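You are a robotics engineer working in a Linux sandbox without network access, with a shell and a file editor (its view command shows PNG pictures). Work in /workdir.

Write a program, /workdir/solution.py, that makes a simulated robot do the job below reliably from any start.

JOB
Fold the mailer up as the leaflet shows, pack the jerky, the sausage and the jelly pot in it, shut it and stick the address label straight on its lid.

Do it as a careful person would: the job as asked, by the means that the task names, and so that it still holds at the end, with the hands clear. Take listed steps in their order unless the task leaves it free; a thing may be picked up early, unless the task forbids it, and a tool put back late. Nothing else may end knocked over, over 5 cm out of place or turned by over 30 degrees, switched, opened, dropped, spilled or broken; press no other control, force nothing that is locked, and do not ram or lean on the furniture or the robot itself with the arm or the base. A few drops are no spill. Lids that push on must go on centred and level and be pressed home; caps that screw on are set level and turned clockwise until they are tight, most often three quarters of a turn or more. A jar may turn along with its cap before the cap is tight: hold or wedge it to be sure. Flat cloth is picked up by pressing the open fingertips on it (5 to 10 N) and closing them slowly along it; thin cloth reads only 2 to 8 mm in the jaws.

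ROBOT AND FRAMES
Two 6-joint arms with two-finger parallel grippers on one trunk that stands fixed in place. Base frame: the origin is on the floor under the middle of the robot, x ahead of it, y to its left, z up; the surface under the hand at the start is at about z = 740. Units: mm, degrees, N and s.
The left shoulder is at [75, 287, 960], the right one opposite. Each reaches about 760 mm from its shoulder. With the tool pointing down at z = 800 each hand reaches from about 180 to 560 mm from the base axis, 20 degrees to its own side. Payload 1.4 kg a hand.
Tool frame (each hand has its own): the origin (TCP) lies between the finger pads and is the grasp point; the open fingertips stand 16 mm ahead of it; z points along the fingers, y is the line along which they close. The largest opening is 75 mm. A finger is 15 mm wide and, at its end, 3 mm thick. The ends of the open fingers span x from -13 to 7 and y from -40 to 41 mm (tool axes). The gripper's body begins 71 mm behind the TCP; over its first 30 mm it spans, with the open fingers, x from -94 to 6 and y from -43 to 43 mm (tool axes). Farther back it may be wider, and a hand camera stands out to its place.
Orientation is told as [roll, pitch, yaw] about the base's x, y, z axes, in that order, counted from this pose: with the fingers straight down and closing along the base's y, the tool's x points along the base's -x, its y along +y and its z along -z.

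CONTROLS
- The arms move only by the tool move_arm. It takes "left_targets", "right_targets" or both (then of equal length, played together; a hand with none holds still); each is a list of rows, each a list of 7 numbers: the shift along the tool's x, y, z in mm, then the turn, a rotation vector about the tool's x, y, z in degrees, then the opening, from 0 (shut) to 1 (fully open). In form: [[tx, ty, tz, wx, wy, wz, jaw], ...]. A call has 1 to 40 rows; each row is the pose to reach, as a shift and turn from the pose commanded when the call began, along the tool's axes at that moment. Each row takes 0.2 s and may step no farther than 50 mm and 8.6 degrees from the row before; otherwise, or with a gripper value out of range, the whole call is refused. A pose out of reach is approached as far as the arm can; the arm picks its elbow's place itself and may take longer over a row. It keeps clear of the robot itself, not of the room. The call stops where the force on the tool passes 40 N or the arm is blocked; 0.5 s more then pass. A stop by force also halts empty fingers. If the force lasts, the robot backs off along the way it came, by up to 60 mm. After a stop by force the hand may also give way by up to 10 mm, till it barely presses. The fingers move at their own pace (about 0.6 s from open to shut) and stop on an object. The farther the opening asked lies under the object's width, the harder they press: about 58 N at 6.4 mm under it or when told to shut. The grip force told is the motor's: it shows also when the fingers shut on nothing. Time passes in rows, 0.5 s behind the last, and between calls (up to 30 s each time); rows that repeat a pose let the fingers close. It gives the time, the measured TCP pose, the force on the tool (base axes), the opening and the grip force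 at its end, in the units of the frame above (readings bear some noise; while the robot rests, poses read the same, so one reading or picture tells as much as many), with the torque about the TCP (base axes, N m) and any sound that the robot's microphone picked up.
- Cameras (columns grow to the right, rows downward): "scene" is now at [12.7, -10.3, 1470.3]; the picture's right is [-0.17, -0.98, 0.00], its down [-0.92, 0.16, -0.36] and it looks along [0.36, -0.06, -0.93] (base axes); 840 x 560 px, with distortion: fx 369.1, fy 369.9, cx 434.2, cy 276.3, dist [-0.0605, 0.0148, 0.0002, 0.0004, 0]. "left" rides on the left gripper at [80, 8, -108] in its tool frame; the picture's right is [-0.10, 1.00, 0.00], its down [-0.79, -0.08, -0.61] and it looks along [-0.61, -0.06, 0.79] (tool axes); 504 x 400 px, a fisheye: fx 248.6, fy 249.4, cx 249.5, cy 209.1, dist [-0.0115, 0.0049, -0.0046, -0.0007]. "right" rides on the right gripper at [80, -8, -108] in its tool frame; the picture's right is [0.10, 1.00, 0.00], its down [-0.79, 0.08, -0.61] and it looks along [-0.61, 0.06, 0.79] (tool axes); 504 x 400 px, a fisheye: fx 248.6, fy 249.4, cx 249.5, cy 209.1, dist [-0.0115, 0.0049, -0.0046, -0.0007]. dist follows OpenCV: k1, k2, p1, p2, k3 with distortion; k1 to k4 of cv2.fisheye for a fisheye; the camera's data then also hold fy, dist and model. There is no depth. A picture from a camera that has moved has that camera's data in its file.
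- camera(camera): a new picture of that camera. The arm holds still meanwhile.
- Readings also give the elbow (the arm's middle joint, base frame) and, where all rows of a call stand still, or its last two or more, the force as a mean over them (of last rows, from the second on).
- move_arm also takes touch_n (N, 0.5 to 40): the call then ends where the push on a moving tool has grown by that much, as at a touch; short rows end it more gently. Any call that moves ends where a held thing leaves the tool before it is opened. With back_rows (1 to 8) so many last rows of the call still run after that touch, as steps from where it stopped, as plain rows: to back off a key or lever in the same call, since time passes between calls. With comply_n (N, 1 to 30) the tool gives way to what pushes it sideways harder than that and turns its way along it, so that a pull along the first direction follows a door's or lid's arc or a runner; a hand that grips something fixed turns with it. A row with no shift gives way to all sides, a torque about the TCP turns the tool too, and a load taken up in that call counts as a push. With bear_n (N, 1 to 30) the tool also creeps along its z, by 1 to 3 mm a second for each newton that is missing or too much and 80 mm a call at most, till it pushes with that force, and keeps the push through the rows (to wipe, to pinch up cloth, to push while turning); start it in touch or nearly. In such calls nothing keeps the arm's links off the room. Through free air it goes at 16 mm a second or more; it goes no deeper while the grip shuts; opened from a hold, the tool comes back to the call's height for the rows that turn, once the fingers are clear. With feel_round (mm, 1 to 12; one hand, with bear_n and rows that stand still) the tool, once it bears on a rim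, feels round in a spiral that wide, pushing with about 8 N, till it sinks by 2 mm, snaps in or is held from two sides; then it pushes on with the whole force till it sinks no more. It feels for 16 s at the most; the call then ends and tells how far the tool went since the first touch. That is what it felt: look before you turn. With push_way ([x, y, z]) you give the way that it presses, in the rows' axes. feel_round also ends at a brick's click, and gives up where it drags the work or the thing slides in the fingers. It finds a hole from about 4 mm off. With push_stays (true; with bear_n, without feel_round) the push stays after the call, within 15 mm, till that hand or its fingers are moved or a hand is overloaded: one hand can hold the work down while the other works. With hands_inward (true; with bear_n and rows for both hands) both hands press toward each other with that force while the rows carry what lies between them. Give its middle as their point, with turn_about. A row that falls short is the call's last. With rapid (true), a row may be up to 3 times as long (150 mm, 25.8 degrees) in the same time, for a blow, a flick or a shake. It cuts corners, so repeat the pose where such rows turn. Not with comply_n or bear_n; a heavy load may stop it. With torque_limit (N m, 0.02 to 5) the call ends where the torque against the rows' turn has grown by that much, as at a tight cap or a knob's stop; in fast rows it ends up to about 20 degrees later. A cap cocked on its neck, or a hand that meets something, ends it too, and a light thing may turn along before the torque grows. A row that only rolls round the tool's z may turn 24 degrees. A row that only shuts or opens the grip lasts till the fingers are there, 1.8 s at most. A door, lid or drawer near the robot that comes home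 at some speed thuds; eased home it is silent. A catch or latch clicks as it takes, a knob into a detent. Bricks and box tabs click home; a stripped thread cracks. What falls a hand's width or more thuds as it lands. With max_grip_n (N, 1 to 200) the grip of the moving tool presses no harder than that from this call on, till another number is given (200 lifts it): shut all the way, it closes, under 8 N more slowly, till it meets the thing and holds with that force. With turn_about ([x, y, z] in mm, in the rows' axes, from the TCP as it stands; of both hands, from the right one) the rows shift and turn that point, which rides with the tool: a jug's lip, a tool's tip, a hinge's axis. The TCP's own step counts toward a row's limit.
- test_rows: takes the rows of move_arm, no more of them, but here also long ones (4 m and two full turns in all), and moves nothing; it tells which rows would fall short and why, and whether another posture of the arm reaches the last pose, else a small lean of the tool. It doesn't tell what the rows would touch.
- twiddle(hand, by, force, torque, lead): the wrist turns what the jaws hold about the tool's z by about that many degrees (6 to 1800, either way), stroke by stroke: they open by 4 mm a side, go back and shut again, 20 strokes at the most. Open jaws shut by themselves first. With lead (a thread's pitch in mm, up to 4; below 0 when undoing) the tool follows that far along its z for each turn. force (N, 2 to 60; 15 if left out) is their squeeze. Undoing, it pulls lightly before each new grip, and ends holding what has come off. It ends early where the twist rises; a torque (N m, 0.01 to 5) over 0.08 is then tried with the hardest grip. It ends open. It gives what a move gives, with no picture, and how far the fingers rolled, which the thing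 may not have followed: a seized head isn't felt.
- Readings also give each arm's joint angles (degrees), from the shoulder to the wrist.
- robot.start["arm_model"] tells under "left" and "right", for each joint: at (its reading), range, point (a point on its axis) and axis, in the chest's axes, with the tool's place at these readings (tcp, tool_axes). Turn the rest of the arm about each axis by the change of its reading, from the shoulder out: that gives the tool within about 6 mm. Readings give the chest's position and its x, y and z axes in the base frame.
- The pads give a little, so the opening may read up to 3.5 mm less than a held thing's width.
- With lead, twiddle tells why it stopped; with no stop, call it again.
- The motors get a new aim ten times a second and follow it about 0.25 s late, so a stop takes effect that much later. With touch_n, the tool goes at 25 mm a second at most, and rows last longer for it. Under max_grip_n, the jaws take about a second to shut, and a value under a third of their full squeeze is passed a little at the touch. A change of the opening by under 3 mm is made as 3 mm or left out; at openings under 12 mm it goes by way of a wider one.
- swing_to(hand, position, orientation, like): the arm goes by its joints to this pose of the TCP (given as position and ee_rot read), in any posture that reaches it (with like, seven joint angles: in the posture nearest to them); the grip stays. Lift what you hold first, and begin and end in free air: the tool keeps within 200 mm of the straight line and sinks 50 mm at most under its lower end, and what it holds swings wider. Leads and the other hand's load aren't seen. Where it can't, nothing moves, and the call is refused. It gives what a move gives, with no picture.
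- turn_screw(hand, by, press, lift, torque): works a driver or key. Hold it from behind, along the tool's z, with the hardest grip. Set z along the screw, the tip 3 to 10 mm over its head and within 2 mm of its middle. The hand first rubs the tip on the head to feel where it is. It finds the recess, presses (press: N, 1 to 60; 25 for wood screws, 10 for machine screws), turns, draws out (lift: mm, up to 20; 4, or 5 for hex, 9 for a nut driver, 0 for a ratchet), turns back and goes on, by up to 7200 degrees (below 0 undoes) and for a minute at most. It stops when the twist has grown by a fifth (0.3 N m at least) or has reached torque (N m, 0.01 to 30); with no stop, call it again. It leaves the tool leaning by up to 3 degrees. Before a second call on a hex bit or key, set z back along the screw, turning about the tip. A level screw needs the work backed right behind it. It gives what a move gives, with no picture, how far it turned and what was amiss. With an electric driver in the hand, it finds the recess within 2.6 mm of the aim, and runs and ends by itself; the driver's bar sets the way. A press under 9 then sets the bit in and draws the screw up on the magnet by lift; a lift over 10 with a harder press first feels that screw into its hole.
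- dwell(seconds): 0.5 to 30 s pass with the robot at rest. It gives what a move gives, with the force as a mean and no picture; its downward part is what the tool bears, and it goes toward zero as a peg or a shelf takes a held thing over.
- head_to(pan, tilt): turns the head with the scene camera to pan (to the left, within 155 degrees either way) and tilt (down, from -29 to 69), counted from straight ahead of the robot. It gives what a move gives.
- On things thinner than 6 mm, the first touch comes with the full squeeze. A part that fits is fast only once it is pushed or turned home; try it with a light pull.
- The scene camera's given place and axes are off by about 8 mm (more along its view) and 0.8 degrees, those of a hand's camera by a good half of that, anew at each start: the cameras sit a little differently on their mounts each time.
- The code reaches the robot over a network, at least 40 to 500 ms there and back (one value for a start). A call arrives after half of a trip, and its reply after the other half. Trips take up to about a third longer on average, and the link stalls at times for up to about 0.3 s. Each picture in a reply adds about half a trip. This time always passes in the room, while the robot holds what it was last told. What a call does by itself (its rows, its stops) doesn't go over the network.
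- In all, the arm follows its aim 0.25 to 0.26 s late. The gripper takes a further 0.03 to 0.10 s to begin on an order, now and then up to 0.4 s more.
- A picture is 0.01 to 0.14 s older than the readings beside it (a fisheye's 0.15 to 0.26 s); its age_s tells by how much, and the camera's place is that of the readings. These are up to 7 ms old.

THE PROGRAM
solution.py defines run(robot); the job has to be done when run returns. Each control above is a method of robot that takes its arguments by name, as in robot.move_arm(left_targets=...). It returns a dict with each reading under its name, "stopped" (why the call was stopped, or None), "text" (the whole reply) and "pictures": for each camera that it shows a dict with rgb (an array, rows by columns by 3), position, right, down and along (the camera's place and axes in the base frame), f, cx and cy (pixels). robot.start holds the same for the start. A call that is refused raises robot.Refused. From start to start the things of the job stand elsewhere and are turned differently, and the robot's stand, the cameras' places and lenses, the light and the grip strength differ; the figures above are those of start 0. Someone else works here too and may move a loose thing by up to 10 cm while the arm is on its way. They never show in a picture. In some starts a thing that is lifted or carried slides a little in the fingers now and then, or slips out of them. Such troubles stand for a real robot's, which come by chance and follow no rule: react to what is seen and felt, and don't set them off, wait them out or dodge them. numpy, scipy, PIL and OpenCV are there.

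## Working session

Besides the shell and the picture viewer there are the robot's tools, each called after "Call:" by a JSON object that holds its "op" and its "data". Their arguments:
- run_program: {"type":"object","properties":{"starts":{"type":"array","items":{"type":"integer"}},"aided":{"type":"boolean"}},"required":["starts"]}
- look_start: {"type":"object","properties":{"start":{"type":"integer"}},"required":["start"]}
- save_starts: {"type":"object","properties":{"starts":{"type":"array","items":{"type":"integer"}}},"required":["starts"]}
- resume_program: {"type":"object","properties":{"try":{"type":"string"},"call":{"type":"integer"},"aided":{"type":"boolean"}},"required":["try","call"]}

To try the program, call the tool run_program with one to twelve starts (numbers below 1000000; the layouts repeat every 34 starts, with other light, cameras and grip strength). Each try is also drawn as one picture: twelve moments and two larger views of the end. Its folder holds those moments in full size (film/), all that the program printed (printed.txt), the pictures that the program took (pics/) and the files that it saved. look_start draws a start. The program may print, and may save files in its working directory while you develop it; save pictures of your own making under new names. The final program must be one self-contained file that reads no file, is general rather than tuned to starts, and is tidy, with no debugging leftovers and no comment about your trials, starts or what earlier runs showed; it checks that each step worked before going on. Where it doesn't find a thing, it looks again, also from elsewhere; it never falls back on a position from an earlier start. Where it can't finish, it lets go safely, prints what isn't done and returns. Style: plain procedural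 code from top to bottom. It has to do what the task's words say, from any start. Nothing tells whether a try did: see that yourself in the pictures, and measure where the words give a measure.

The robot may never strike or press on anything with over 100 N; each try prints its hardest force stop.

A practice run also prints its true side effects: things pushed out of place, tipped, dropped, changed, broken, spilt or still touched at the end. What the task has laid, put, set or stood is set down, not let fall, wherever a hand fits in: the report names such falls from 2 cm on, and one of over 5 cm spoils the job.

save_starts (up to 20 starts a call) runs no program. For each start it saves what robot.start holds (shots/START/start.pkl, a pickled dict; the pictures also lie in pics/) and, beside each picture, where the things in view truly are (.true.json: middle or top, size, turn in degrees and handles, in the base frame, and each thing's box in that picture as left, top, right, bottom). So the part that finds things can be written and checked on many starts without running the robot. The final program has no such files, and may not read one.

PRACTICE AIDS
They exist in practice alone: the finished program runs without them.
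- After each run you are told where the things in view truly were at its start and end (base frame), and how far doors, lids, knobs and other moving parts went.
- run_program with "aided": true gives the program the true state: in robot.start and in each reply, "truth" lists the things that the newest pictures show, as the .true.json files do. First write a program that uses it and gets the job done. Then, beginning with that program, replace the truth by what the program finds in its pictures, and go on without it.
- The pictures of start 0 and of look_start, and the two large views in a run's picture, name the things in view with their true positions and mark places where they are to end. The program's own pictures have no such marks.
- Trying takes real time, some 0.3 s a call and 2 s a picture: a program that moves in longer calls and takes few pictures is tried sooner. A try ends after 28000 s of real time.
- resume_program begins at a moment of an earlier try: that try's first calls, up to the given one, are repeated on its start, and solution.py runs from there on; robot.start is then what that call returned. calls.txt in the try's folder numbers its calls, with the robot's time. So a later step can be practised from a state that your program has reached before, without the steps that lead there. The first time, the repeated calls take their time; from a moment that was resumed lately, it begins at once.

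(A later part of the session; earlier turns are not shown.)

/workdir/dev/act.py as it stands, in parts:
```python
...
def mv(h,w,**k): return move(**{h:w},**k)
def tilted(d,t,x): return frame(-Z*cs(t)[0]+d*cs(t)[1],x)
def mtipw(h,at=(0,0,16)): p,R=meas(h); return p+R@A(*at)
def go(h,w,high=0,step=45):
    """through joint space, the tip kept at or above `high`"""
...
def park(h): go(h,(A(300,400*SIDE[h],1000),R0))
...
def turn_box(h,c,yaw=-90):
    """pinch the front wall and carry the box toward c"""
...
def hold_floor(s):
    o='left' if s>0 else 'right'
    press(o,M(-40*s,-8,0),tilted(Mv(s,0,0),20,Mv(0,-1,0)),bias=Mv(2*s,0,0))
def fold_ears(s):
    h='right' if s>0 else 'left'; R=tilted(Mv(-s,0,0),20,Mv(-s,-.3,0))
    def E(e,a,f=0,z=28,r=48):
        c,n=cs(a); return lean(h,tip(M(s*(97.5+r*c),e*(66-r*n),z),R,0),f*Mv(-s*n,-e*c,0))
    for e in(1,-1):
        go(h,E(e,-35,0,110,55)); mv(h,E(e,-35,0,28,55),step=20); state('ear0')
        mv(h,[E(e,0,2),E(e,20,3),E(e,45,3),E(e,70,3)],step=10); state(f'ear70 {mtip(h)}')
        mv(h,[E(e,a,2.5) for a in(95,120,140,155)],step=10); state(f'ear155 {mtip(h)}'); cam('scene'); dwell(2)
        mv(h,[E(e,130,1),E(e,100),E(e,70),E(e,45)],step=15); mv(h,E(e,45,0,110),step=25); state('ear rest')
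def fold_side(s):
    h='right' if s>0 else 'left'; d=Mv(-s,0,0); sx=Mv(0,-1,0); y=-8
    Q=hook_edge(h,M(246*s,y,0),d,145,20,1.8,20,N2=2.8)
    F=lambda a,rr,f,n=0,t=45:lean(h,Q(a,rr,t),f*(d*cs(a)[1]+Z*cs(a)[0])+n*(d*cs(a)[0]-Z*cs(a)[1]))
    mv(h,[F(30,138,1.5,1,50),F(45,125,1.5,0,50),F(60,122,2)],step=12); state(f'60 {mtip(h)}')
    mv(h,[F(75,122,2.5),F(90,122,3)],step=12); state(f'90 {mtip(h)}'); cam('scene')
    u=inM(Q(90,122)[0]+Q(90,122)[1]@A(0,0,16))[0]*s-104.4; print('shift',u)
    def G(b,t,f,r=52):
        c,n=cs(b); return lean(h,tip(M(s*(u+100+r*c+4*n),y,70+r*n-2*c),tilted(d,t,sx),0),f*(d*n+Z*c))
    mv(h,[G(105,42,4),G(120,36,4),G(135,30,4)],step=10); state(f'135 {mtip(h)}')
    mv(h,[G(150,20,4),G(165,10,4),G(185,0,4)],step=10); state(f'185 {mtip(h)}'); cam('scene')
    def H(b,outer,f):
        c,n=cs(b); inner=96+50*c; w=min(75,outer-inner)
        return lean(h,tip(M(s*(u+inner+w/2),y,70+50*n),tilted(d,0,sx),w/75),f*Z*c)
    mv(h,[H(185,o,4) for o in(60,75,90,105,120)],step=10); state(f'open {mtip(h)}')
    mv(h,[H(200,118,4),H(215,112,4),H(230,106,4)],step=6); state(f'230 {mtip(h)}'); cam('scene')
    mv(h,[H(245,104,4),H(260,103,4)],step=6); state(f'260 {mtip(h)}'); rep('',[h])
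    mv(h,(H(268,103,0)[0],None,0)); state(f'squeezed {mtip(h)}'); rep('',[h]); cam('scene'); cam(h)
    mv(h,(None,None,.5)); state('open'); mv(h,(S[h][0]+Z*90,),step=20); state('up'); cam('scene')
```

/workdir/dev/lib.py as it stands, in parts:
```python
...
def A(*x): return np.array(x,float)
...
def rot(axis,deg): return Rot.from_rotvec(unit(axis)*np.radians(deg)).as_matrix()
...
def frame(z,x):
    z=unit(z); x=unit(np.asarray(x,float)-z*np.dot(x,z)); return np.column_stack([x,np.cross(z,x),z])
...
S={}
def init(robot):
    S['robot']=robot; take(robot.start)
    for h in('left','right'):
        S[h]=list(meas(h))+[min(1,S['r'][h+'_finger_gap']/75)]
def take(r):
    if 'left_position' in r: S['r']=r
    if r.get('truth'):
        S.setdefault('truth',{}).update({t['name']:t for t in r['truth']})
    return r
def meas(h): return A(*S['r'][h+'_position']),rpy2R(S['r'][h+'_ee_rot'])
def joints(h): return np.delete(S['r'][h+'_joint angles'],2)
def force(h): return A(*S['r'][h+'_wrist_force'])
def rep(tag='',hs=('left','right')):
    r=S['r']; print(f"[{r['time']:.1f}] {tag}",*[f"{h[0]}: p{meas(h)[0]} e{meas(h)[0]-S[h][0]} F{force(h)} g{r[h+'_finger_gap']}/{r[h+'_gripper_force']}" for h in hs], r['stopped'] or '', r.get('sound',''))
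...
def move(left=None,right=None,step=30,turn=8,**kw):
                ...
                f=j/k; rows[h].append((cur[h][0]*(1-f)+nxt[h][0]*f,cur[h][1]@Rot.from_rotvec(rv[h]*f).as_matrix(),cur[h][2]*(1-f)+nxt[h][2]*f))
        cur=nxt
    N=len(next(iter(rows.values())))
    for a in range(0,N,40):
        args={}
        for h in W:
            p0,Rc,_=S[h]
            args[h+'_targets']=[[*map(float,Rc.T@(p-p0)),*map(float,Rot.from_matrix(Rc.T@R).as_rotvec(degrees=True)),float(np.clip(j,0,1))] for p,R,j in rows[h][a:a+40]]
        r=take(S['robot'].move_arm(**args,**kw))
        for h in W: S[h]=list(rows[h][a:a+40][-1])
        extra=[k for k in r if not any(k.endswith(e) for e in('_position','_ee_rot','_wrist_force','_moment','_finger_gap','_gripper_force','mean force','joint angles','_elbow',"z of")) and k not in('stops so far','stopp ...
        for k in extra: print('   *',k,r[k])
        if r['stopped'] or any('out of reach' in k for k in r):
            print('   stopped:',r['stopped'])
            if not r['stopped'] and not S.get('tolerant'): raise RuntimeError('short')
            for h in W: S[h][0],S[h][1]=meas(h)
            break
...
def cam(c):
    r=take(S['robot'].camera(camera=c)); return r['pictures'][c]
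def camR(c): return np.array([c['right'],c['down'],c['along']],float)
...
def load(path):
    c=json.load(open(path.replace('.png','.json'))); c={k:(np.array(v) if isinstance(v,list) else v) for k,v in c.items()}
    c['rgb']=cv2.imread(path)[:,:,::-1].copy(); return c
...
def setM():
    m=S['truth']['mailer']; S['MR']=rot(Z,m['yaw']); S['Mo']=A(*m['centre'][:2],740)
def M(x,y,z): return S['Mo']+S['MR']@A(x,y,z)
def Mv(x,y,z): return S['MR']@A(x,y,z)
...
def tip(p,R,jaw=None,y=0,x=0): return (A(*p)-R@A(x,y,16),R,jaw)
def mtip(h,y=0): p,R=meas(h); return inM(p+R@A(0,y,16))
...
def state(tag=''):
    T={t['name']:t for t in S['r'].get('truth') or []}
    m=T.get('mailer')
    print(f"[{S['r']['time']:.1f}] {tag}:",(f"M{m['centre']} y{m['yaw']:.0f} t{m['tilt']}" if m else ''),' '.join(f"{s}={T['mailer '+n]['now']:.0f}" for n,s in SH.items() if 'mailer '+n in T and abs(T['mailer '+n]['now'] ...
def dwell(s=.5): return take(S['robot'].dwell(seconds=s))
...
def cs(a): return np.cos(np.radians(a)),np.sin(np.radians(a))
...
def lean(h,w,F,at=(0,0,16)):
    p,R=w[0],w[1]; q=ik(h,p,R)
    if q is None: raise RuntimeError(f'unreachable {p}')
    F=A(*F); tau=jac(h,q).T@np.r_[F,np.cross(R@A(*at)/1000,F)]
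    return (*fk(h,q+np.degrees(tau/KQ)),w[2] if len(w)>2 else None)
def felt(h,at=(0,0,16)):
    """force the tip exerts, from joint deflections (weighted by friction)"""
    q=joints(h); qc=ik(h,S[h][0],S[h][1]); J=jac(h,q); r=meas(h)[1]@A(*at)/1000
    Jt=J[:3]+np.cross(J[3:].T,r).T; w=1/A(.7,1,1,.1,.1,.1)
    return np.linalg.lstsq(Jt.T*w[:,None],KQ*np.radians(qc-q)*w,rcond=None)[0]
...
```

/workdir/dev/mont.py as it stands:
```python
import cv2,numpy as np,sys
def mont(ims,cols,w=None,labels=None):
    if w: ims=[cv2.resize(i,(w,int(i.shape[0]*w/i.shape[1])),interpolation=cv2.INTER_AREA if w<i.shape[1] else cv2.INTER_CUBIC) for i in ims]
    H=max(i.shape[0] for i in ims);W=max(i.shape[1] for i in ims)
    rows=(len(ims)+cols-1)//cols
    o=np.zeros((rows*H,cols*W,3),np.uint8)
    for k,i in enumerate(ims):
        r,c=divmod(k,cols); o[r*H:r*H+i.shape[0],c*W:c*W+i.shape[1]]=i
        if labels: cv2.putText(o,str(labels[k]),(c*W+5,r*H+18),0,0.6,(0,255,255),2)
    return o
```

View /workdir/runs/036_start4/film.png

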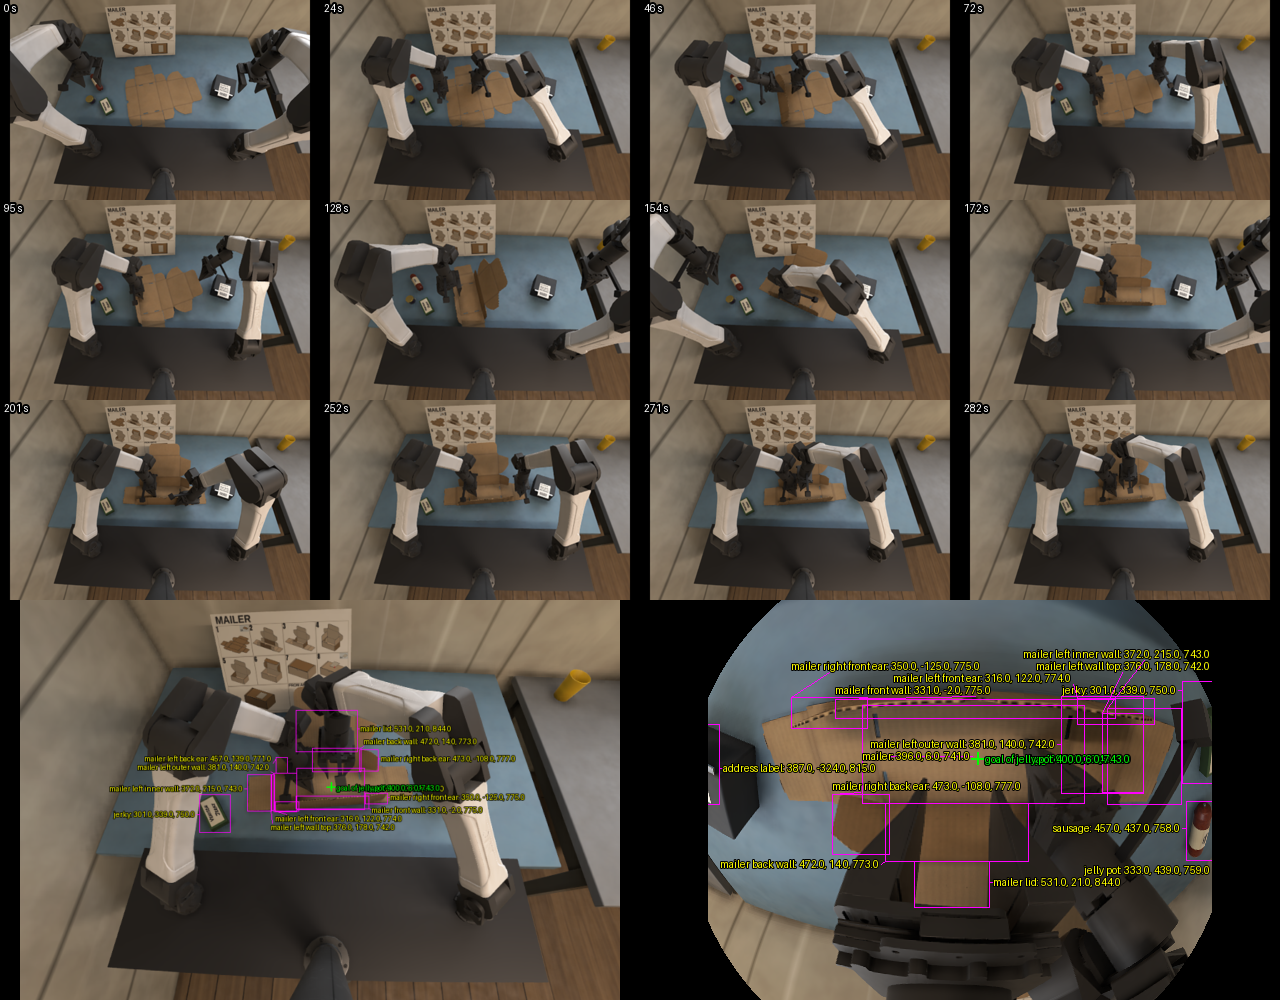

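```bash
cd /workdir; mkdir -p dev/ck; python3 - <<'E'
s=open('dev/lib.py').read()
s=s.replace('''        S[h]=list(meas(h))+[min(1,S['r'][h+'_finger_gap']/75)]
''','''        S[h]=list(meas(h))+[min(1,S['r'][h+'_finger_gap']/75)]
    if robot.start['time']>0:
        try: S.update(pickle.load(open(ckname(),'rb'))); print('checkpoint loaded')
        except FileNotFoundError: print('NO CHECKPOINT')
def ckname():
    r=S['r']; return '/workdir/dev/ck/%.1f_%.0f_%.0f.pkl'%(r['time'],sum(r['left_position']),sum(r['right_position']))
def ck():
    try: pickle.dump({k:v for k,v in S.items() if k not in('robot','r')},open(ckname(),'wb'))
    except OSError as e: print('ck',e)
''')
s=s.replace("        r=take(S['robot'].move_arm(**args,**kw))","        ck(); r=take(S['robot'].move_arm(**args,**kw))")
s=s.replace("    r=take(S['robot'].camera(camera=c)); return","    ck(); r=take(S['robot'].camera(camera=c)); ck(); return")
open('dev/lib.py','w').write(s)
s=open('dev/act.py').read()
i=s.index('def fold_ears'); j=s.index('def fold_side')
s=s[:i]+'''def fold_ears(s):
    h='right' if s>0 else 'left'
    for e,W,lead in((1,72,0),(-1,83,15)):
        R=rot(Mv(1,0,0),-e*lead)@tilted(Mv(-s,0,0),30,Mv(-s,-.3,0))
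        R1=tilted(Mv(-s,0,0),30,Mv(-s,-.3,0))
        u=A(0,e*cs(W)[0],cs(W)[1]); n=A(0,-e*cs(W)[1],cs(W)[0])
        def E(a,f=0,up=0,r=35):
            c,sn=cs(a); P=A(97.5*s,61.5*e,1.5)+u*np.interp(a,[30,80],[11,26])+r*(c*s*X+sn*n)+up*Z
            return lean(h,tip(M(*P),R if a<50 else R1,0,x=7),f*Mv(*(c*n-sn*s*X)))
        go(h,E(-30,0,100,42)); mv(h,E(-30,0,6,42),step=20); state('ear0')
        mv(h,[E(0,2),E(20,3)],step=10); state(f'ear20 {mtip(h)}')
        mv(h,[E(45,3),E(70,3)],step=10); state(f'ear70 {mtip(h)}')
        mv(h,[E(a,2.5) for a in(95,120,140,155)],step=10); state(f'ear155 {mtip(h)}'); cam('scene'); dwell(2)
        mv(h,[E(130,1),E(100),E(70),E(50,r=50)],step=15); mv(h,E(50,0,90,50),step=25); state('ear rest')
'''+s[j:]
open('dev/act.py','w').write(s)
E
cat > solution.py <<'E'
import sys; sys.path.insert(0,'/workdir/dev')
from act import *
def run(robot):
    init(robot); S['tolerant']=1
    cam('scene'); setM()
    hold_floor(1); fold_ears(1); cam('right'); cam('scene')
E
```

```text
(no output)
```

Call:
{"op": "resume_program", "data": {"try": "runs/035_start4", "call": 68, "aided": true}}

```text
start 4: the program ran to its end; ended at 207 s after 25 calls; force stops 0; side effects: parcel box is still touched; picture: runs/037_start4/film.png
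truly, at the start (base frame, mm): mailer middle [367.0, 103.0, 741.0], turned -165.0 degrees; jerky middle [301.0, 339.0, 750.0], turned 35.0 degrees; mailer inside top [368.0, 99.0, 743.0], turned -165.0 degrees; sausage middle [457.0, 437.0, 758.0], turned 39.0 degrees; jelly pot middle [333.0, 439.0, 759.0], turned 72.0 degrees; address label middle [386.0, -324.0, 815.0], turned -109.0 degrees; label feeder middle [425.0, -337.0, 777.0], turned -109.0 degrees; mailer front wall middle [343.0, 195.0, 741.0], turned to 0.0 degrees (shut 90.0, open 0.0); mailer left front ear middle [465.0, 226.0, 741.0], turned to -0.0 degrees (shut 90.0, open 0.0); mailer right front ear middle [223.0, 163.0, 741.0], turned to -0.0 degrees (shut 90.0, open 0.0); mailer tuck flap middle [438.0, -169.0, 741.0], turned to -0.0 degrees (shut 90.0, open 0.0); mailer right lid wing middle [304.0, -111.0, 741.0], turned to 0.0 degrees (shut 90.0, open 0.0); mailer left outer wall middle [499.0, 137.0, 741.0], turned to 0.0 degrees (shut 90.0, open 0.0); mailer right outer wall middle [236.0, 69.0, 741.0], turned to -0.0 degrees (shut 90.0, open 0.0); mailer left wall top middle [535.0, 146.0, 741.0], turned to 0.0 degrees (shut 90.0, open 0.0); mailer right wall top middle [200.0, 59.0, 741.0], turned to -0.0 degrees (shut 90.0, open 0.0)
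truly, at the end (base frame, mm): mailer middle [384.0, 6.0, 741.0], turned -90.0 degrees; jerky middle [301.0, 339.0, 750.0], turned 35.0 degrees; mailer inside top [388.0, 6.0, 743.0], turned -90.0 degrees; sausage middle [457.0, 437.0, 758.0], turned 39.0 degrees; jelly pot middle [333.0, 439.0, 759.0], turned 72.0 degrees; address label middle [387.0, -324.0, 815.0], turned -110.0 degrees; mailer left outer wall middle [383.0, 142.0, 742.0], turned to 0.0 degrees (shut 90.0, open 0.0); mailer front wall middle [309.0, 6.0, 773.0], turned to 66.6 degrees (shut 90.0, open 0.0); mailer left front ear middle [308.0, 131.0, 772.0], turned to -0.9 degrees (shut 90.0, open 0.0); mailer right front ear middle [335.0, -91.0, 783.0], turned to 91.1 degrees (shut 90.0, open 0.0); mailer back wall middle [471.0, 7.0, 765.0], turned to 43.2 degrees (shut 90.0, open 0.0); mailer left wall top middle [383.0, 180.0, 742.0], turned to 0.0 degrees (shut 90.0, open 0.0); mailer left back ear middle [469.0, 132.0, 764.0], turned to -1.2 degrees (shut 90.0, open 0.0); mailer right outer wall middle [385.0, -129.0, 742.0], turned to 0.0 degrees (shut 90.0, open 0.0); mailer right wall top middle [385.0, -167.0, 742.0], turned to 0.0 degrees (shut 90.0, open 0.0); mailer right inner wall middle [385.0, -204.0, 742.0], turned to -0.0 degrees (shut 90.0, open 0.0)
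truly, parts that move: mailer front wall turns from 90 (shut) to 0 (open) degrees: 0 at the start, 0 to 84.6 on the way, 66.6 at the end; mailer left front ear turns from 90 (shut) to 0 (open) degrees: -0 at the start, -0.9 to -0 on the way, -0.9 at the end; mailer right front ear turns from 90 (shut) to 0 (open) degrees: -0 at the start, -0.9 to 161.6 on the way, 91.1 at the end; mailer tuck flap turns from 90 (shut) to 0 (open) degrees: -0 at the start, -0 to -0 on the way, -0 at the end; mailer right lid wing turns from 90 (shut) to 0 (open) degrees: 0 at the start, 0 to 1.2 on the way, 1.2 at the end; mailer left outer wall turns from 90 (shut) to 0 (open) degrees: 0 at the start, 0 to 0.1 on the way, 0 at the end; mailer right outer wall turns from 90 (shut) to 0 (open) degrees: -0 at the start, -0 to -0 on the way, 0 at the end; mailer left wall top turns from 90 (shut) to 0 (open) degrees: 0 at the start, 0 to 0 on the way, 0 at the end
NO CHECKPOINT
[178.2] ear0: M[384.0, 6.0, 741.0] y-90 t0 F=83 B=35 lfe=-1 lbe=-1 rbe=-3 rw=1
[180.0] ear20 [130.1  36.5  13.3]: M[384.0, 6.0, 741.0] y-90 t0 F=83 B=43 lfe=-1 rfe=-1 rbe=-2
[181.4] ear70 [104.7  31.8  35.3]: M[384.0, 6.0, 741.0] y-90 t0 F=83 B=43 lfe=-1 rfe=-1 rbe=-2
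[183.7] ear155 [68.2 72.3 35.4]: M[384.0, 6.0, 741.0] y-90 t0 F=83 B=43 lfe=-1 lbe=-1 rbe=-2 lid=-23 rw=1
[190.2] ear rest: M[384.0, 6.0, 741.0] y-90 t0 F=83 B=43 lfe=-1 rfe=-1 lbe=-1 rbe=-2
[194.2] ear0: M[384.0, 6.0, 741.0] y-90 t0 F=83 B=43 lfe=-1 rfe=-1 lbe=-1
[196.1] ear20 [132.4 -38.9  18.6]: M[384.0, 6.0, 741.0] y-90 t0 F=84 B=43 lfe=-1 rfe=38 lbe=-1
[197.7] ear70 [109.5 -21.9  33.3]: M[384.0, 6.0, 741.0] y-90 t0 F=85 B=43 lfe=-1 rfe=82 rbe=-1
[199.9] ear155 [ 69.2 -57.3  26.9]: M[384.0, 6.0, 741.0] y-90 t0 F=66 B=43 lfe=-1 rfe=162 lbe=-1
[206.4] ear rest: M[384.0, 6.0, 741.0] y-90 t0 F=67 B=43 lfe=-1 rfe=91 lbe=-1
```

```bash
cd /workdir
python3 - <<'E'
s=open('dev/act.py').read()
i=s.index('def fold_ears'); j=s.index('def fold_side')
s=s[:i]+'''def fold_ears(s):
    h='right' if s>0 else 'left'
    for e,W in((1,70),(-1,83)):
        def Rof(a):
            if e>0: return rot(Z,-s*np.interp(a,[45,130],[0,35]))@tilted(Mv(-s,0,0),45,Mv(0,-1,0))
            return rot(Mv(1,0,0),np.interp(a,[20,60],[15,0]))@tilted(Mv(-s,0,0),30,Mv(-s,-.3,0))
        u=A(0,e*cs(W)[0],cs(W)[1]); n=A(0,-e*cs(W)[1],cs(W)[0])
        def E(a,f=0,off=(0,0,0),r=35):
            c,sn=cs(a); P=A(97.5*s,61.5*e,1.5)+u*14+r*(c*s*X+sn*n)+A(*off)*[s,e,1]
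            return lean(h,tip(M(*P),Rof(a),0,x=7),f*Mv(*(c*n-sn*s*X)))
        if e>0: go(h,E(0,0,(50,25,100))); mv(h,[E(0,0,(50,25,3)),E(0,0,(0,22,0))],step=20)
        else: go(h,E(0,0,(0,22,100))); mv(h,E(0,0,(0,22,0)),step=20)
        state('ear0')
        mv(h,[E(0,2),E(20,3)],step=10); state(f'ear20 {mtip(h)}')
        mv(h,[E(45,2.5),E(70,2)],step=10); state(f'ear70 {mtip(h)}')
        mv(h,[E(a,2) for a in(95,120,135,150)],step=10); state(f'ear150 {mtip(h)}'); cam('scene'); dwell(2)
        mv(h,[E(130,1),E(100),E(70),E(50,r=50)],step=15); mv(h,E(50,0,(30,0,90),50),step=25); state('ear rest')
'''+s[j:]
open('dev/act.py','w').write(s)
E
cat > solution.py <<'E'
import sys; sys.path.insert(0,'/workdir/dev')
from act import *
def run(robot):
    init(robot); S['tolerant']=1
    cam('scene'); setM()
    hold_floor(1); fold_ears(1); cam('right'); cam('scene'); setM(); fold_side(1)
E
```

```text
(no output)
```

Call:
{"op": "resume_program", "data": {"try": "runs/035_start4", "call": 68, "aided": true}}

```text
start 4: the program ran to its end; ended at 280 s after 63 calls; force stops 0; side effects: parcel box is still touched; picture: runs/038_start4/film.png
truly, at the start (base frame, mm): mailer middle [367.0, 103.0, 741.0], turned -165.0 degrees; jerky middle [301.0, 339.0, 750.0], turned 35.0 degrees; mailer inside top [368.0, 99.0, 743.0], turned -165.0 degrees; sausage middle [457.0, 437.0, 758.0], turned 39.0 degrees; jelly pot middle [333.0, 439.0, 759.0], turned 72.0 degrees; address label middle [386.0, -324.0, 815.0], turned -109.0 degrees; label feeder middle [425.0, -337.0, 777.0], turned -109.0 degrees; mailer front wall middle [343.0, 195.0, 741.0], turned to 0.0 degrees (shut 90.0, open 0.0); mailer left front ear middle [465.0, 226.0,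 741.0], turned to -0.0 degrees (shut 90.0, open 0.0); mailer right front ear middle [223.0, 163.0, 741.0], turned to -0.0 degrees (shut 90.0, open 0.0); mailer tuck flap middle [438.0, -169.0, 741.0], turned to -0.0 degrees (shut 90.0, open 0.0); mailer right lid wing middle [304.0, -111.0, 741.0], turned to 0.0 degrees (shut 90.0, open 0.0); mailer left outer wall middle [499.0, 137.0, 741.0], turned to 0.0 degrees (shut 90.0, open 0.0); mailer right outer wall middle [236.0, 69.0, 741.0], turned to -0.0 degrees (shut 90.0, open 0.0); mailer left wall top middle [535.0, 146.0, 741.0], turned to 0.0 degrees (shut 90.0, open 0.0); mailer right wall top middle [200.0, 59.0, 741.0], turned to -0.0 degrees (shut 90.0, open 0.0)
truly, at the end (base frame, mm): mailer middle [384.0, 6.0, 741.0], turned -90.0 degrees; jerky middle [301.0, 339.0, 750.0], turned 35.0 degrees; mailer inside top [388.0, 6.0, 743.0], turned -90.0 degrees; sausage middle [457.0, 437.0, 758.0], turned 39.0 degrees; jelly pot middle [333.0, 439.0, 759.0], turned 72.0 degrees; address label middle [387.0, -324.0, 815.0], turned -110.0 degrees; mailer front wall middle [313.0, 5.0, 774.0], turned to 73.5 degrees (shut 90.0, open 0.0); mailer left outer wall middle [383.0, 141.0, 742.0], turned to 0.0 degrees (shut 90.0, open 0.0); mailer left front ear middle [312.0, 130.0, 773.0], turned to -0.9 degrees (shut 90.0, open 0.0); mailer right front ear middle [340.0, -91.0, 781.0], turned to 91.0 degrees (shut 90.0, open 0.0); mailer back wall middle [465.0, 6.0, 770.0], turned to 55.6 degrees (shut 90.0, open 0.0); mailer left back ear middle [464.0, 131.0, 769.0], turned to -1.1 degrees (shut 90.0, open 0.0); mailer left wall top middle [383.0, 179.0, 742.0], turned to -0.0 degrees (shut 90.0, open 0.0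); mailer right back ear middle [442.0, -95.0, 784.0], turned to 80.9 degrees (shut 90.0, open 0.0); mailer left inner wall middle [383.0, 216.0, 742.0], turned to -0.0 degrees (shut 90.0, open 0.0); mailer right outer wall middle [385.0, -130.0, 741.0], turned to -0.0 degrees (shut 90.0, open 0.0)
truly, parts that move: mailer front wall turns from 90 (shut) to 0 (open) degrees: 0 at the start, 0 to 89 on the way, 73.5 at the end; mailer left front ear turns from 90 (shut) to 0 (open) degrees: -0 at the start, -0.9 to -0 on the way, -0.9 at the end; mailer right front ear turns from 90 (shut) to 0 (open) degrees: -0 at the start, -0.9 to 161.1 on the way, 91 at the end; mailer tuck flap turns from 90 (shut) to 0 (open) degrees: -0 at the start, -0 to -0 on the way, -0 at the end; mailer right lid wing turns from 90 (shut) to 0 (open) degrees: 0 at the start, 0 to 1.2 on the way, 1.2 at the end; mailer left outer wall turns from 90 (shut) to 0 (open) degrees: 0 at the start, 0 to 0.1 on the way, 0 at the end; mailer right outer wall turns from 90 (shut) to 0 (open) degrees: -0 at the start, -0 to 6.6 on the way, -0 at the end; mailer left wall top turns from 90 (shut) to 0 (open) degrees: 0 at the start, 0 to 0 on the way, -0 at the end
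5  5.5] {'right inner wall': 0.5, 'right wall top': 0.3}
[224.6] 8 [43.1 56.8]: M[384.0, 6.0, 741.0] y-90 t0 F=74 B=56 lfe=-1 rfe=91 lbe=-1
[226.5] 20 r=135 a=28 f=[-1.6 -0. ]: M[384.0, 6.0, 741.0] y-90 t0 F=74 B=56 lfe=-1 rfe=91 lbe=-1
u0,z0 [31.5  5.5] {'right inner wall': 0.5, 'right wall top': 0.3}
[234.9] 8 [54.7 53.8]: M[384.0, 6.0, 741.0] y-90 t0 F=74 B=56 lfe=-1 rfe=91 lbe=-1
[236.7] 20 r=137 a=27 f=[-0.4 -0.5]: M[384.0, 6.0, 741.0] y-90 t0 F=74 B=56 lfe=-1 rfe=91 lbe=-1
u0,z0 [47.   5.5] {'right inner wall': 0.5, 'right wall top': 0.3}
[245.5] 8 [68.3 47.4]: M[384.0, 6.0, 741.0] y-90 t0 F=74 B=56 lfe=-1 rfe=91 lbe=-1 rbe=81
[247.4] 20 r=136 a=27 f=[-1.2  0.4]: M[384.0, 6.0, 741.0] y-90 t0 F=74 B=56 lfe=-1 rfe=91 lbe=-1 rbe=81
u0,z0 [63.1  5.5] {'right wall top': 0.3, 'right inner wall': 0.5}
[255.8] 8 [78.4 38.8]: M[384.0, 6.0, 741.0] y-90 t0 F=74 B=56 lfe=-1 rfe=91 lbe=-1 rbe=81
[257.9] 20 r=137 a=26 f=[-1.   0.8]: M[384.0, 6.0, 741.0] y-90 t0 F=74 B=56 lfe=-1 rfe=91 lbe=-1 rbe=81
[264.0] 60 [ 95.9 -10.4 115.8]: M[384.0, 6.0, 741.0] y-90 t0 F=74 B=56 lfe=-1 rfe=91 lbe=-1 rbe=81
[265.8] 90 [ 32.6 -10.8 137.3]: M[384.0, 6.0, 741.0] y-90 t0 F=74 B=56 lfe=-1 rfe=91 lbe=-1 rbe=81
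shift -62.42831608584006
[268.1] 135 [ -2.7  -9.5 107.3]: M[384.0, 6.0, 741.0] y-90 t0 F=74 B=56 lfe=-1 rfe=91 lbe=-1 rbe=81 lid=-23
   * right hand out of reach, approached as far as the arm can row 5 (row 5: the arm would meet the other arm; short by 6.0 mm and 3.0 degrees)
   stopped: None
[269.7] 185 [-11.5  -8.7  73.8]: M[384.0, 6.0, 741.0] y-90 t0 F=74 B=56 lfe=-1 rfe=91 lbe=-1 rbe=81 lid=-23
   * right hand out of reach, approached as far as the arm can row 1 (row 1: the arm would meet the other arm; short by 6.0 mm and 3.0 degrees)
   stopped: None
[271.2] open [-11.3  -8.4  73.6]: M[384.0, 6.0, 741.0] y-90 t0 F=74 B=56 lfe=-1 rfe=91 lbe=-1 rbe=81 lid=-23
[274.4] 230 [22.7 -9.7 25.4]: M[384.0, 6.0, 741.0] y-90 t0 F=74 B=56 lfe=-1 rfe=91 lbe=-1 rbe=81
[275.6] 260 [ 32.3 -11.9  14.9]: M[384.0, 6.0, 741.0] y-90 t0 F=74 B=56 lfe=-1 rfe=91 lbe=-1 rbe=81
[275.6]  r: p[372.3 -26.  770.9] e[-3.4  1.4 -4. ] F[ 2.1  3.2 -1.3] g15.8/0.0  
[276.4] squeezed [ 35.4 -11.1  15.5]: M[384.0, 6.0, 741.0] y-90 t0 F=74 B=56 lfe=-1 rfe=91 lbe=-1 rbe=81
[276.4]  r: p[373.1 -29.1 771.5] e[-2.9  1.1 -4.5] F[ 7.5  6.2 -3. ] g0.0/38.9  
[277.9] open: M[384.0, 6.0, 741.0] y-90 t0 F=74 B=56 lfe=-1 rfe=91 lbe=-1 rbe=81
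[279.5] up: M[384.0, 6.0, 741.0] y-90 t0 F=74 B=56 lfe=-1 rfe=91 lbe=-1 rbe=81
```

```bash
cd /workdir; head -16 runs/038_start4/printed.txt | cut -c1-200; sed -n 84,104p runs/038_start4/calls.txt | tr '\n' ';'; python3 dev/v.py -i 0,1 -n 1 >/dev/null 2>&1;  ls runs/038_start4/pics/*.png | xargs -n1 basename | tr '\n' ' '; grep -n "mtip\|fold\|hook" runs/021*/solution.py | head; head -12 runs/021*/printed.txt | cut -c1-200
```

```text
checkpoint loaded
[177.0] ear0: M[384.0, 6.0, 741.0] y-90 t0 F=83 B=67 lfe=-1 lbe=-1 rw=1
[178.8] ear20 [127.1  53.6  20.9]: M[384.0, 6.0, 741.0] y-90 t0 F=83 B=67 lfe=-1 lbe=-1 rbe=38 rw=1
[180.3] ear70 [108.   39.3  27. ]: M[384.0, 6.0, 741.0] y-90 t0 F=83 B=67 lfe=-1 rfe=-1 lbe=-1 rbe=78
[182.3] ear150 [71.4 60.3 26.7]: M[384.0, 6.0, 741.0] y-90 t0 F=83 B=54 lfe=-1 lbe=-1 rbe=144 rw=1
[188.8] ear rest: M[384.0, 6.0, 741.0] y-90 t0 F=83 B=56 lfe=-1 lbe=-1 rbe=81
[193.8] ear0: M[384.0, 6.0, 741.0] y-90 t0 F=83 B=56 lfe=-1 rfe=-1 lbe=-1
[195.7] ear20 [133.4 -39.4  20.2]: M[384.0, 6.0, 741.0] y-90 t0 F=87 B=56 lfe=-1 rfe=35 lbe=-1 rbe=81
[197.1] ear70 [113.5 -26.9  21. ]: M[384.0, 6.0, 741.0] y-90 t0 F=89 B=56 lfe=-1 rfe=74 lbe=-1 rbe=81
[199.3] ear150 [ 70.9 -49.6  15.4]: M[384.0, 6.0, 741.0] y-90 t0 F=74 B=56 lfe=-1 rfe=161 lbe=-1 rbe=81
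[205.8] ear rest: M[384.0, 6.0, 741.0] y-90 t0 F=74 B=56 lfe=-1 rfe=91 lbe=-1
u0,z0 [16.5  5.5] {'right inner wall': 0.5, 'right wall top': 0.3}
[224.6] 8 [43.1 56.8]: M[384.0, 6.0, 741.0] y-90 t0 F=74 B=56 lfe=-1 rfe=91 lbe=-1
[226.5] 20 r=135 a=28 f=[-1.6 -0. ]: M[384.0, 6.0, 741.0] y-90 t0 F=74 B=56 lfe=-1 rfe=91 lbe=-1
u0,z0 [31.5  5.5] {'right inner wall': 0.5, 'right wall top': 0.3}
[234.9] 8 [54.7 53.8]: M[384.0, 6.0, 741.0] y-90 t0 F=74 B=56 lfe=-1 rfe=91 lbe=-1
84 193.8 s move_arm;85 195.7 s move_arm;86 197.1 s move_arm;87 199.3 s move_arm;88 199.4 s camera;89 202.1 s dwell;90 204.4 s move_arm;91 205.8 s move_arm;92 205.9 s camera;93 206.1 s camera;94 209.2 s move_arm;95 210.4 s move_arm;96 211.6 s move_arm;97 213.8 s move_arm;98 216.9 s move_arm;99 218.2 s move_arm;100 221.6 s move_arm;101 224.6 s move_arm;102 226.5 s move_arm;103 229.0 s move_arm;104 231.8 s move_arm;093_scene.png 094_scene.png 106_scene.png 116_scene.png 120_right.png 121_scene.png 150_scene.png 153_scene.png 156_scene.png 159_scene.png 160_right.png 163_scene.png    touch [2.  0.1] [ 1.2 -1.6] [0.0, -0.0, 0.0]
   up [ 8.2 17.8] [1.3 2. ] [-0.0, 0.9, 1.0]
   rel [-8.2 18. ] [-0.4  0.8] [-0.0, 0.9, 1.0]
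   again [ 3.2 -0.4] [ 2.3 -1.2] [0.0, 0.9, 1.0]
   up [ 3.8 10. ] [2.2 1.5] [2.8, 2.2, 2.0]
   15 [ 5.7 11.9] [2.3 1. ] [3.3, 2.5, 2.3]
   30 [ 7.4 16. ] [2.3 0. ] [4.6, 2.7, 2.4]
   45 [ 7.1 17.4] [1.5 0.1] [4.2, 2.7, 2.4]
   3 [ 8.6 26.8] [1.6 0.4] [6.9, 3.5, 3.1]
   8 [12.9 42. ] [2. 0.] [10.1, 7.0, 6.4]
   16 [20.2 57.4] [ 2.7 -0.7] [12.5, 11.6, 10.8]
   30 [35.3 68.4] [ 2.4 -0.5] [15.6, 19.7, 13.1]
```

```bash
cd /workdir; cat > solution.py <<'E'
import sys; sys.path.insert(0,'/workdir/dev')
from act import *
def run(robot):
    init(robot); S['tolerant']=1
    h='right'; d=Mv(-1,0,0); e=M(246,-8,0); sx=Mv(0,-1,0); t0=-8
    sg=np.sign(frame(-Z,sx)[:,1]@d); at=A(0,3*sg,16)
    T=lambda u,z,t=t0:tip(e+d*u+Z*z,tilted(d,t,sx),0,y=3*sg)
    L=lambda u,z,fu,fz,t=t0:lean(h,T(u,z,t),d*fu+Z*fz)
    def mt(tag): p=mtipw(h,at)-e; f=felt(h,at); state(f'{tag} {A(p@d,p[2])} f {A(f@d,f[2])} F{force(h)}'); return A(p@d,p[2])
    go(h,T(-18,90)); mv(h,[T(-18,15)],step=25); mt('15'); cam(h)
    mv(h,[T(-16,3),L(-16,0,0,-3)],step=8); mt('3N')
    mv(h,[L(-16,0,0,-6)],step=8); mt('6N')
    mv(h,[L(-16,0,0,-10)],step=8); z0=mt('10N')[1]; cam(h)
    mv(h,[L(-16,z0,0,-1)],step=8); mt('1N')
    for u in(-8,-2,4,10): mv(h,L(u,z0,0,-1),step=4); mt(f'u{u}')
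    cam(h)
E
```

```text
(no output)
```

Call:
{"op": "resume_program", "data": {"try": "runs/038_start4", "call": 93, "aided": true}}

```text
start 4: the program crashed; ended at 206 s after 0 calls; force stops 0; side effects: parcel box is still touched; picture: runs/039_start4/film.png
truly, at the start (base frame, mm): mailer middle [367.0, 103.0, 741.0], turned -165.0 degrees; jerky middle [301.0, 339.0, 750.0], turned 35.0 degrees; mailer inside top [368.0, 99.0, 743.0], turned -165.0 degrees; sausage middle [457.0, 437.0, 758.0], turned 39.0 degrees; jelly pot middle [333.0, 439.0, 759.0], turned 72.0 degrees; address label middle [386.0, -324.0, 815.0], turned -109.0 degrees; label feeder middle [425.0, -337.0, 777.0], turned -109.0 degrees; mailer front wall middle [343.0, 195.0, 741.0], turned to 0.0 degrees (shut 90.0, open 0.0); mailer left front ear middle [465.0, 226.0, 741.0], turned to -0.0 degrees (shut 90.0, open 0.0); mailer right front ear middle [223.0, 163.0, 741.0], turned to -0.0 degrees (shut 90.0, open 0.0); mailer tuck flap middle [438.0, -169.0, 741.0], turned to -0.0 degrees (shut 90.0, open 0.0); mailer right lid wing middle [304.0, -111.0, 741.0], turned to 0.0 degrees (shut 90.0, open 0.0); mailer left outer wall middle [499.0, 137.0, 741.0], turned to 0.0 degrees (shut 90.0, open 0.0); mailer right outer wall middle [236.0, 69.0, 741.0], turned to -0.0 degrees (shut 90.0, open 0.0); mailer left wall top middle [535.0, 146.0, 741.0], turned to 0.0 degrees (shut 90.0, open 0.0); mailer right wall top middle [200.0, 59.0, 741.0], turned to -0.0 degrees (shut 90.0, open 0.0)
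truly, at the end (base frame, mm): mailer middle [384.0, 6.0, 741.0], turned -90.0 degrees; jerky middle [301.0, 339.0, 750.0], turned 35.0 degrees; mailer inside top [388.0, 6.0, 743.0], turned -90.0 degrees; sausage middle [457.0, 437.0, 758.0], turned 39.0 degrees; jelly pot middle [333.0, 439.0, 759.0], turned 72.0 degrees; address label middle [387.0, -324.0, 815.0], turned -110.0 degrees; mailer front wall middle [313.0, 6.0, 774.0], turned to 73.5 degrees (shut 90.0, open 0.0); mailer left outer wall middle [383.0, 141.0, 742.0], turned to 0.0 degrees (shut 90.0, open 0.0); mailer left front ear middle [312.0, 131.0, 773.0], turned to -0.9 degrees (shut 90.0, open 0.0); mailer back wall middle [465.0, 7.0, 770.0], turned to 55.5 degrees (shut 90.0, open 0.0); mailer right front ear middle [340.0, -91.0, 781.0], turned to 91.0 degrees (shut 90.0, open 0.0); mailer left back ear middle [464.0, 132.0, 769.0], turned to -1.2 degrees (shut 90.0, open 0.0); mailer left wall top middle [383.0, 179.0, 742.0], turned to 0.0 degrees (shut 90.0, open 0.0); mailer right wall top middle [385.0, -167.0, 741.0], turned to 0.0 degrees (shut 90.0, open 0.0); mailer right outer wall middle [385.0, -130.0, 741.0], turned to -0.0 degrees (shut 90.0, open 0.0); mailer right inner wall middle [385.0, -205.0, 742.0], turned to -0.0 degrees (shut 90.0, open 0.0)
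truly, parts that move: mailer front wall turns from 90 (shut) to 0 (open) degrees: 0 at the start, 0 to 89 on the way, 73.5 at the end; mailer left front ear turns from 90 (shut) to 0 (open) degrees: -0 at the start, -0.9 to -0 on the way, -0.9 at the end; mailer right front ear turns from 90 (shut) to 0 (open) degrees: -0 at the start, -0.9 to 161.1 on the way, 91 at the end; mailer tuck flap turns from 90 (shut) to 0 (open) degrees: -0 at the start, -0 to -0 on the way, -0 at the end; mailer right lid wing turns from 90 (shut) to 0 (open) degrees: 0 at the start, 0 to 1.2 on the way, 1.2 at the end; mailer left outer wall turns from 90 (shut) to 0 (open) degrees: 0 at the start, 0 to 0.1 on the way, 0 at the end; mailer right outer wall turns from 90 (shut) to 0 (open) degrees: -0 at the start, -0 to -0 on the way, -0 at the end; mailer left wall top turns from 90 (shut) to 0 (open) degrees: 0 at the start, 0 to 0 on the way, 0 at the end
NO CHECKPOINT
Traceback (most recent call last):
  File "solution.py", line 5, in run
    h='right'; d=Mv(-1,0,0); e=M(246,-8,0); sx=Mv(0,-1,0); t0=-8
                 ~~^^^^^^^^
  File "/workdir/dev/lib.py", line 141, in Mv
    def Mv(x,y,z): return S['MR']@A(x,y,z)
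                          ~^^^^^^
KeyError: 'MR'
```

```bash
cd /workdir; python3 dev/v.py -n 3 -k 3 -w 504
```

```text
/workdir/runs/039_start4 123s
```

View /workdir/dev/a.png

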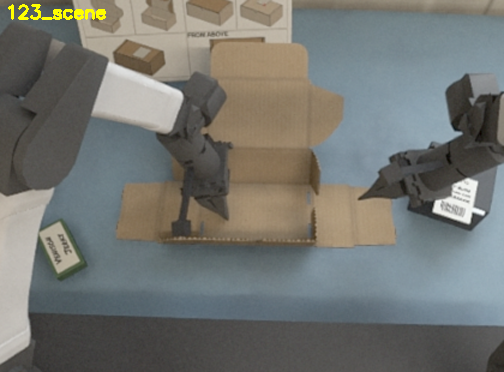

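```bash
cd /workdir; ls dev/ck | grep '^20[56]'; python3 - <<'E'
s=open('dev/lib.py').read()
s=s.replace("""        try: S.update(pickle.load(open(ckname(),'rb'))); print('checkpoint loaded')
        except FileNotFoundError: print('NO CHECKPOINT')
""","""        import glob,os
        key=lambda f:A(*map(float,os.path.basename(f)[:-4].split('_')))
        dist=lambda f:np.abs((key(f)-key(ckname()))*[2,1,1]).sum()-1e-5*(os.path.getmtime(f)-time.time())
        f=min(glob.glob('/workdir/dev/ck/*.pkl'),key=dist); print('checkpoint',os.path.basename(f),os.path.basename(ckname()))
        if dist(f)<25: T=S.get('truth',{}); S.update(pickle.load(open(f,'rb'))); S.setdefault('truth',{}).update(T)
""")
open('dev/lib.py','w').write(s)
E
```

```text
205.0_1180_999.pkl
205.8_1180_1054.pkl
206.4_1180_1086.pkl
```

Call:
{"op": "resume_program", "data": {"try": "runs/038_start4", "call": 93, "aided": true}}

```text
start 4: the program ran to its end; ended at 219 s after 13 calls; force stops 0; side effects: parcel box is still touched; picture: runs/040_start4/film.png
truly, at the start (base frame, mm): mailer middle [367.0, 103.0, 741.0], turned -165.0 degrees; jerky middle [301.0, 339.0, 750.0], turned 35.0 degrees; mailer inside top [368.0, 99.0, 743.0], turned -165.0 degrees; sausage middle [457.0, 437.0, 758.0], turned 39.0 degrees; jelly pot middle [333.0, 439.0, 759.0], turned 72.0 degrees; address label middle [386.0, -324.0, 815.0], turned -109.0 degrees; label feeder middle [425.0, -337.0, 777.0], turned -109.0 degrees; mailer front wall middle [343.0, 195.0, 741.0], turned to 0.0 degrees (shut 90.0, open 0.0); mailer left front ear middle [465.0, 226.0, 741.0], turned to -0.0 degrees (shut 90.0, open 0.0); mailer right front ear middle [223.0, 163.0, 741.0], turned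 to -0.0 degrees (shut 90.0, open 0.0); mailer tuck flap middle [438.0, -169.0, 741.0], turned to -0.0 degrees (shut 90.0, open 0.0); mailer right lid wing middle [304.0, -111.0, 741.0], turned to 0.0 degrees (shut 90.0, open 0.0); mailer left outer wall middle [499.0, 137.0, 741.0], turned to 0.0 degrees (shut 90.0, open 0.0); mailer right outer wall middle [236.0, 69.0, 741.0], turned to -0.0 degrees (shut 90.0, open 0.0); mailer left wall top middle [535.0, 146.0, 741.0], turned to 0.0 degrees (shut 90.0, open 0.0); mailer right wall top middle [200.0, 59.0, 741.0], turned to -0.0 degrees (shut 90.0, open 0.0)
truly, at the end (base frame, mm): mailer middle [384.0, 6.0, 741.0], turned -90.0 degrees; jerky middle [301.0, 339.0, 750.0], turned 35.0 degrees; mailer inside top [388.0, 6.0, 743.0], turned -90.0 degrees; address label middle [387.0, -324.0, 815.0], turned -110.0 degrees; mailer right inner wall middle [385.0, -205.0, 742.0], turned to -0.0 degrees (shut 90.0, open 0.0); mailer right wall top middle [385.0, -167.0, 741.0], turned to 0.0 degrees (shut 90.0, open 0.0); mailer front wall middle [313.0, 5.0, 774.0], turned to 73.5 degrees (shut 90.0, open 0.0); mailer left outer wall middle [383.0, 141.0, 742.0], turned to 0.0 degrees (shut 90.0, open 0.0); mailer left front ear middle [312.0, 131.0, 773.0], turned to -0.9 degrees (shut 90.0, open 0.0); mailer right outer wall middle [385.0, -130.0, 741.0], turned to -0.0 degrees (shut 90.0, open 0.0); mailer back wall middle [465.0, 7.0, 770.0], turned to 55.5 degrees (shut 90.0, open 0.0); mailer left back ear middle [464.0, 132.0, 769.0], turned to -1.2 degrees (shut 90.0, open 0.0); mailer left wall top middle [383.0, 179.0, 742.0], turned to 0.0 degrees (shut 90.0, open 0.0); label feeder middle [426.0, -338.0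, 777.0], turned -110.0 degrees; mailer right front ear middle [340.0, -91.0, 781.0], turned to 91.0 degrees (shut 90.0, open 0.0); mailer right back ear middle [442.0, -95.0, 784.0], turned to 81.0 degrees (shut 90.0, open 0.0)
truly, parts that move: mailer front wall turns from 90 (shut) to 0 (open) degrees: 0 at the start, 0 to 73.5 on the way, 73.5 at the end; mailer left front ear turns from 90 (shut) to 0 (open) degrees: -0 at the start, -0.9 to -0 on the way, -0.9 at the end; mailer right front ear turns from 90 (shut) to 0 (open) degrees: -0 at the start, -0 to 91 on the way, 91 at the end; mailer tuck flap turns from 90 (shut) to 0 (open) degrees: -0 at the start, -0 to -0 on the way, -0 at the end; mailer right lid wing turns from 90 (shut) to 0 (open) degrees: 0 at the start, 0 to 0 on the way, 0 at the end; mailer left outer wall turns from 90 (shut) to 0 (open) degrees: 0 at the start, 0 to 0 on the way, 0 at the end; mailer right outer wall turns from 90 (shut) to 0 (open) degrees: -0 at the start, -0 to -0 on the way, -0 at the end; mailer left wall top turns from 90 (shut) to 0 (open) degrees: 0 at the start, 0 to 0 on the way, 0 at the end
checkpoint 205.8_1180_1054.pkl 206.1_1180_1054.pkl
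[210.4] 15 [-13.8  21.4] f [-1.  -3.7] F[-2.8 -0.3  2.8]: M[384.0, 6.0, 741.0] y-90 t0 F=74 B=56 lfe=-1 rfe=91 lbe=-1
[211.8] 3N [-13.6   5. ] f [-0.7 -5.9] F[-0.6  1.8  7.8]: M[384.0, 6.0, 741.0] y-90 t0 F=74 B=56 lfe=-1 rfe=91 lbe=-1
[212.7] 6N [-12.6   4.7] f [-0.6 -8.6] F[-0.4 -0.5  8.4]: M[384.0, 6.0, 741.0] y-90 t0 F=74 B=56 lfe=-1 rfe=91 lbe=-1
[213.5] 10N [-13.7   4.3] f [ -0.4 -12.3] F[-0.9  0.2 13.7]: M[384.0, 6.0, 741.0] y-90 t0 F=74 B=56 lfe=-1 rfe=91 lbe=-1
[214.9] 1N [-13.8   5.1] f [-0.3 -1.3] F[0.5 0.8 0.7]: M[384.0, 6.0, 741.0] y-90 t0 F=74 B=56 lfe=-1 rfe=91 lbe=-1
[215.9] u-8 [-7.3  3.1] f [-0.1 -0.2] F[-2.1 -1.   0.4]: M[384.0, 6.0, 741.0] y-90 t0 F=74 B=56 lfe=-1 rfe=91 lbe=-1
[217.0] u-2 [-0.4  4. ] f [-0.2 -0.7] F[-1.2 -1.   0.3]: M[384.0, 6.0, 741.0] y-90 t0 F=74 B=56 lfe=-1 rfe=91 lbe=-1
[218.0] u4 [4.8 5.3] f [-0.1 -1.4] F[-2.4 -0.2  0.8]: M[384.0, 6.0, 741.0] y-90 t0 F=74 B=56 lfe=-1 rfe=91 lbe=-1 rbe=81
[219.1] u10 [9.7 4.2] f [-0.1 -0.7] F[-1.1 -0.9  0.1]: M[384.0, 6.0, 741.0] y-90 t0 F=74 B=56 lfe=-1 rfe=91 lbe=-1 rbe=81
```

```bash
cd /workdir; python3 dev/v.py -n 3 -k 3 -w 504
```

```text
/workdir/runs/040_start4 124s 127r 131r 138r
```

View /workdir/dev/a.png

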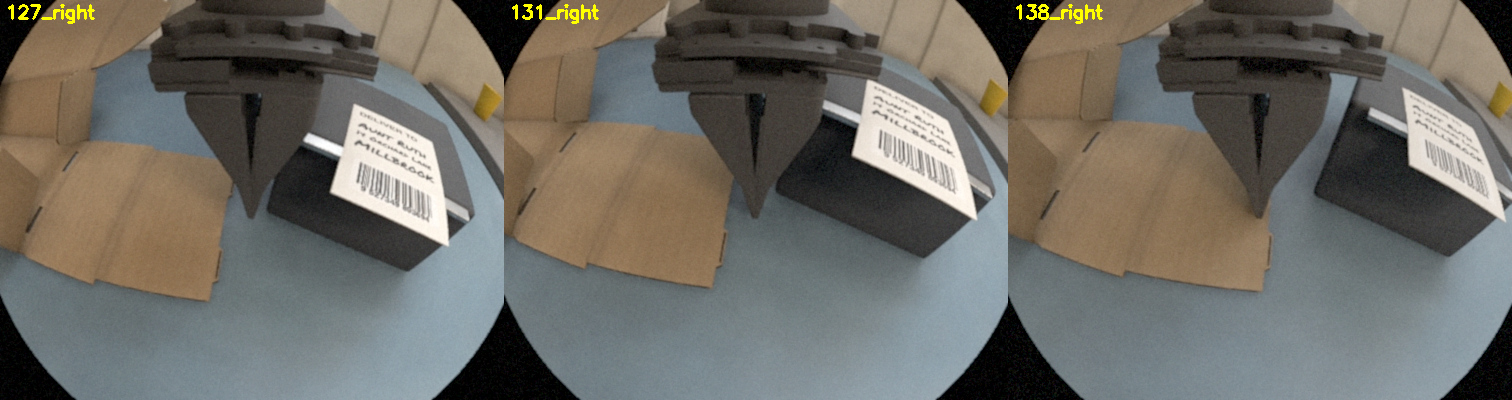

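```bash
cd /workdir; cat > solution.py <<'E'
import sys; sys.path.insert(0,'/workdir/dev')
from act import *
def run(robot):
    init(robot); S['tolerant']=1
    cam('scene'); setM()
    turn_box('right',(400,112)); park('right'); cam('scene'); setM()
    hold_floor(1); fold_ears(1); cam('scene'); setM(); fold_side(1)
E
```

```text
(no output)
```

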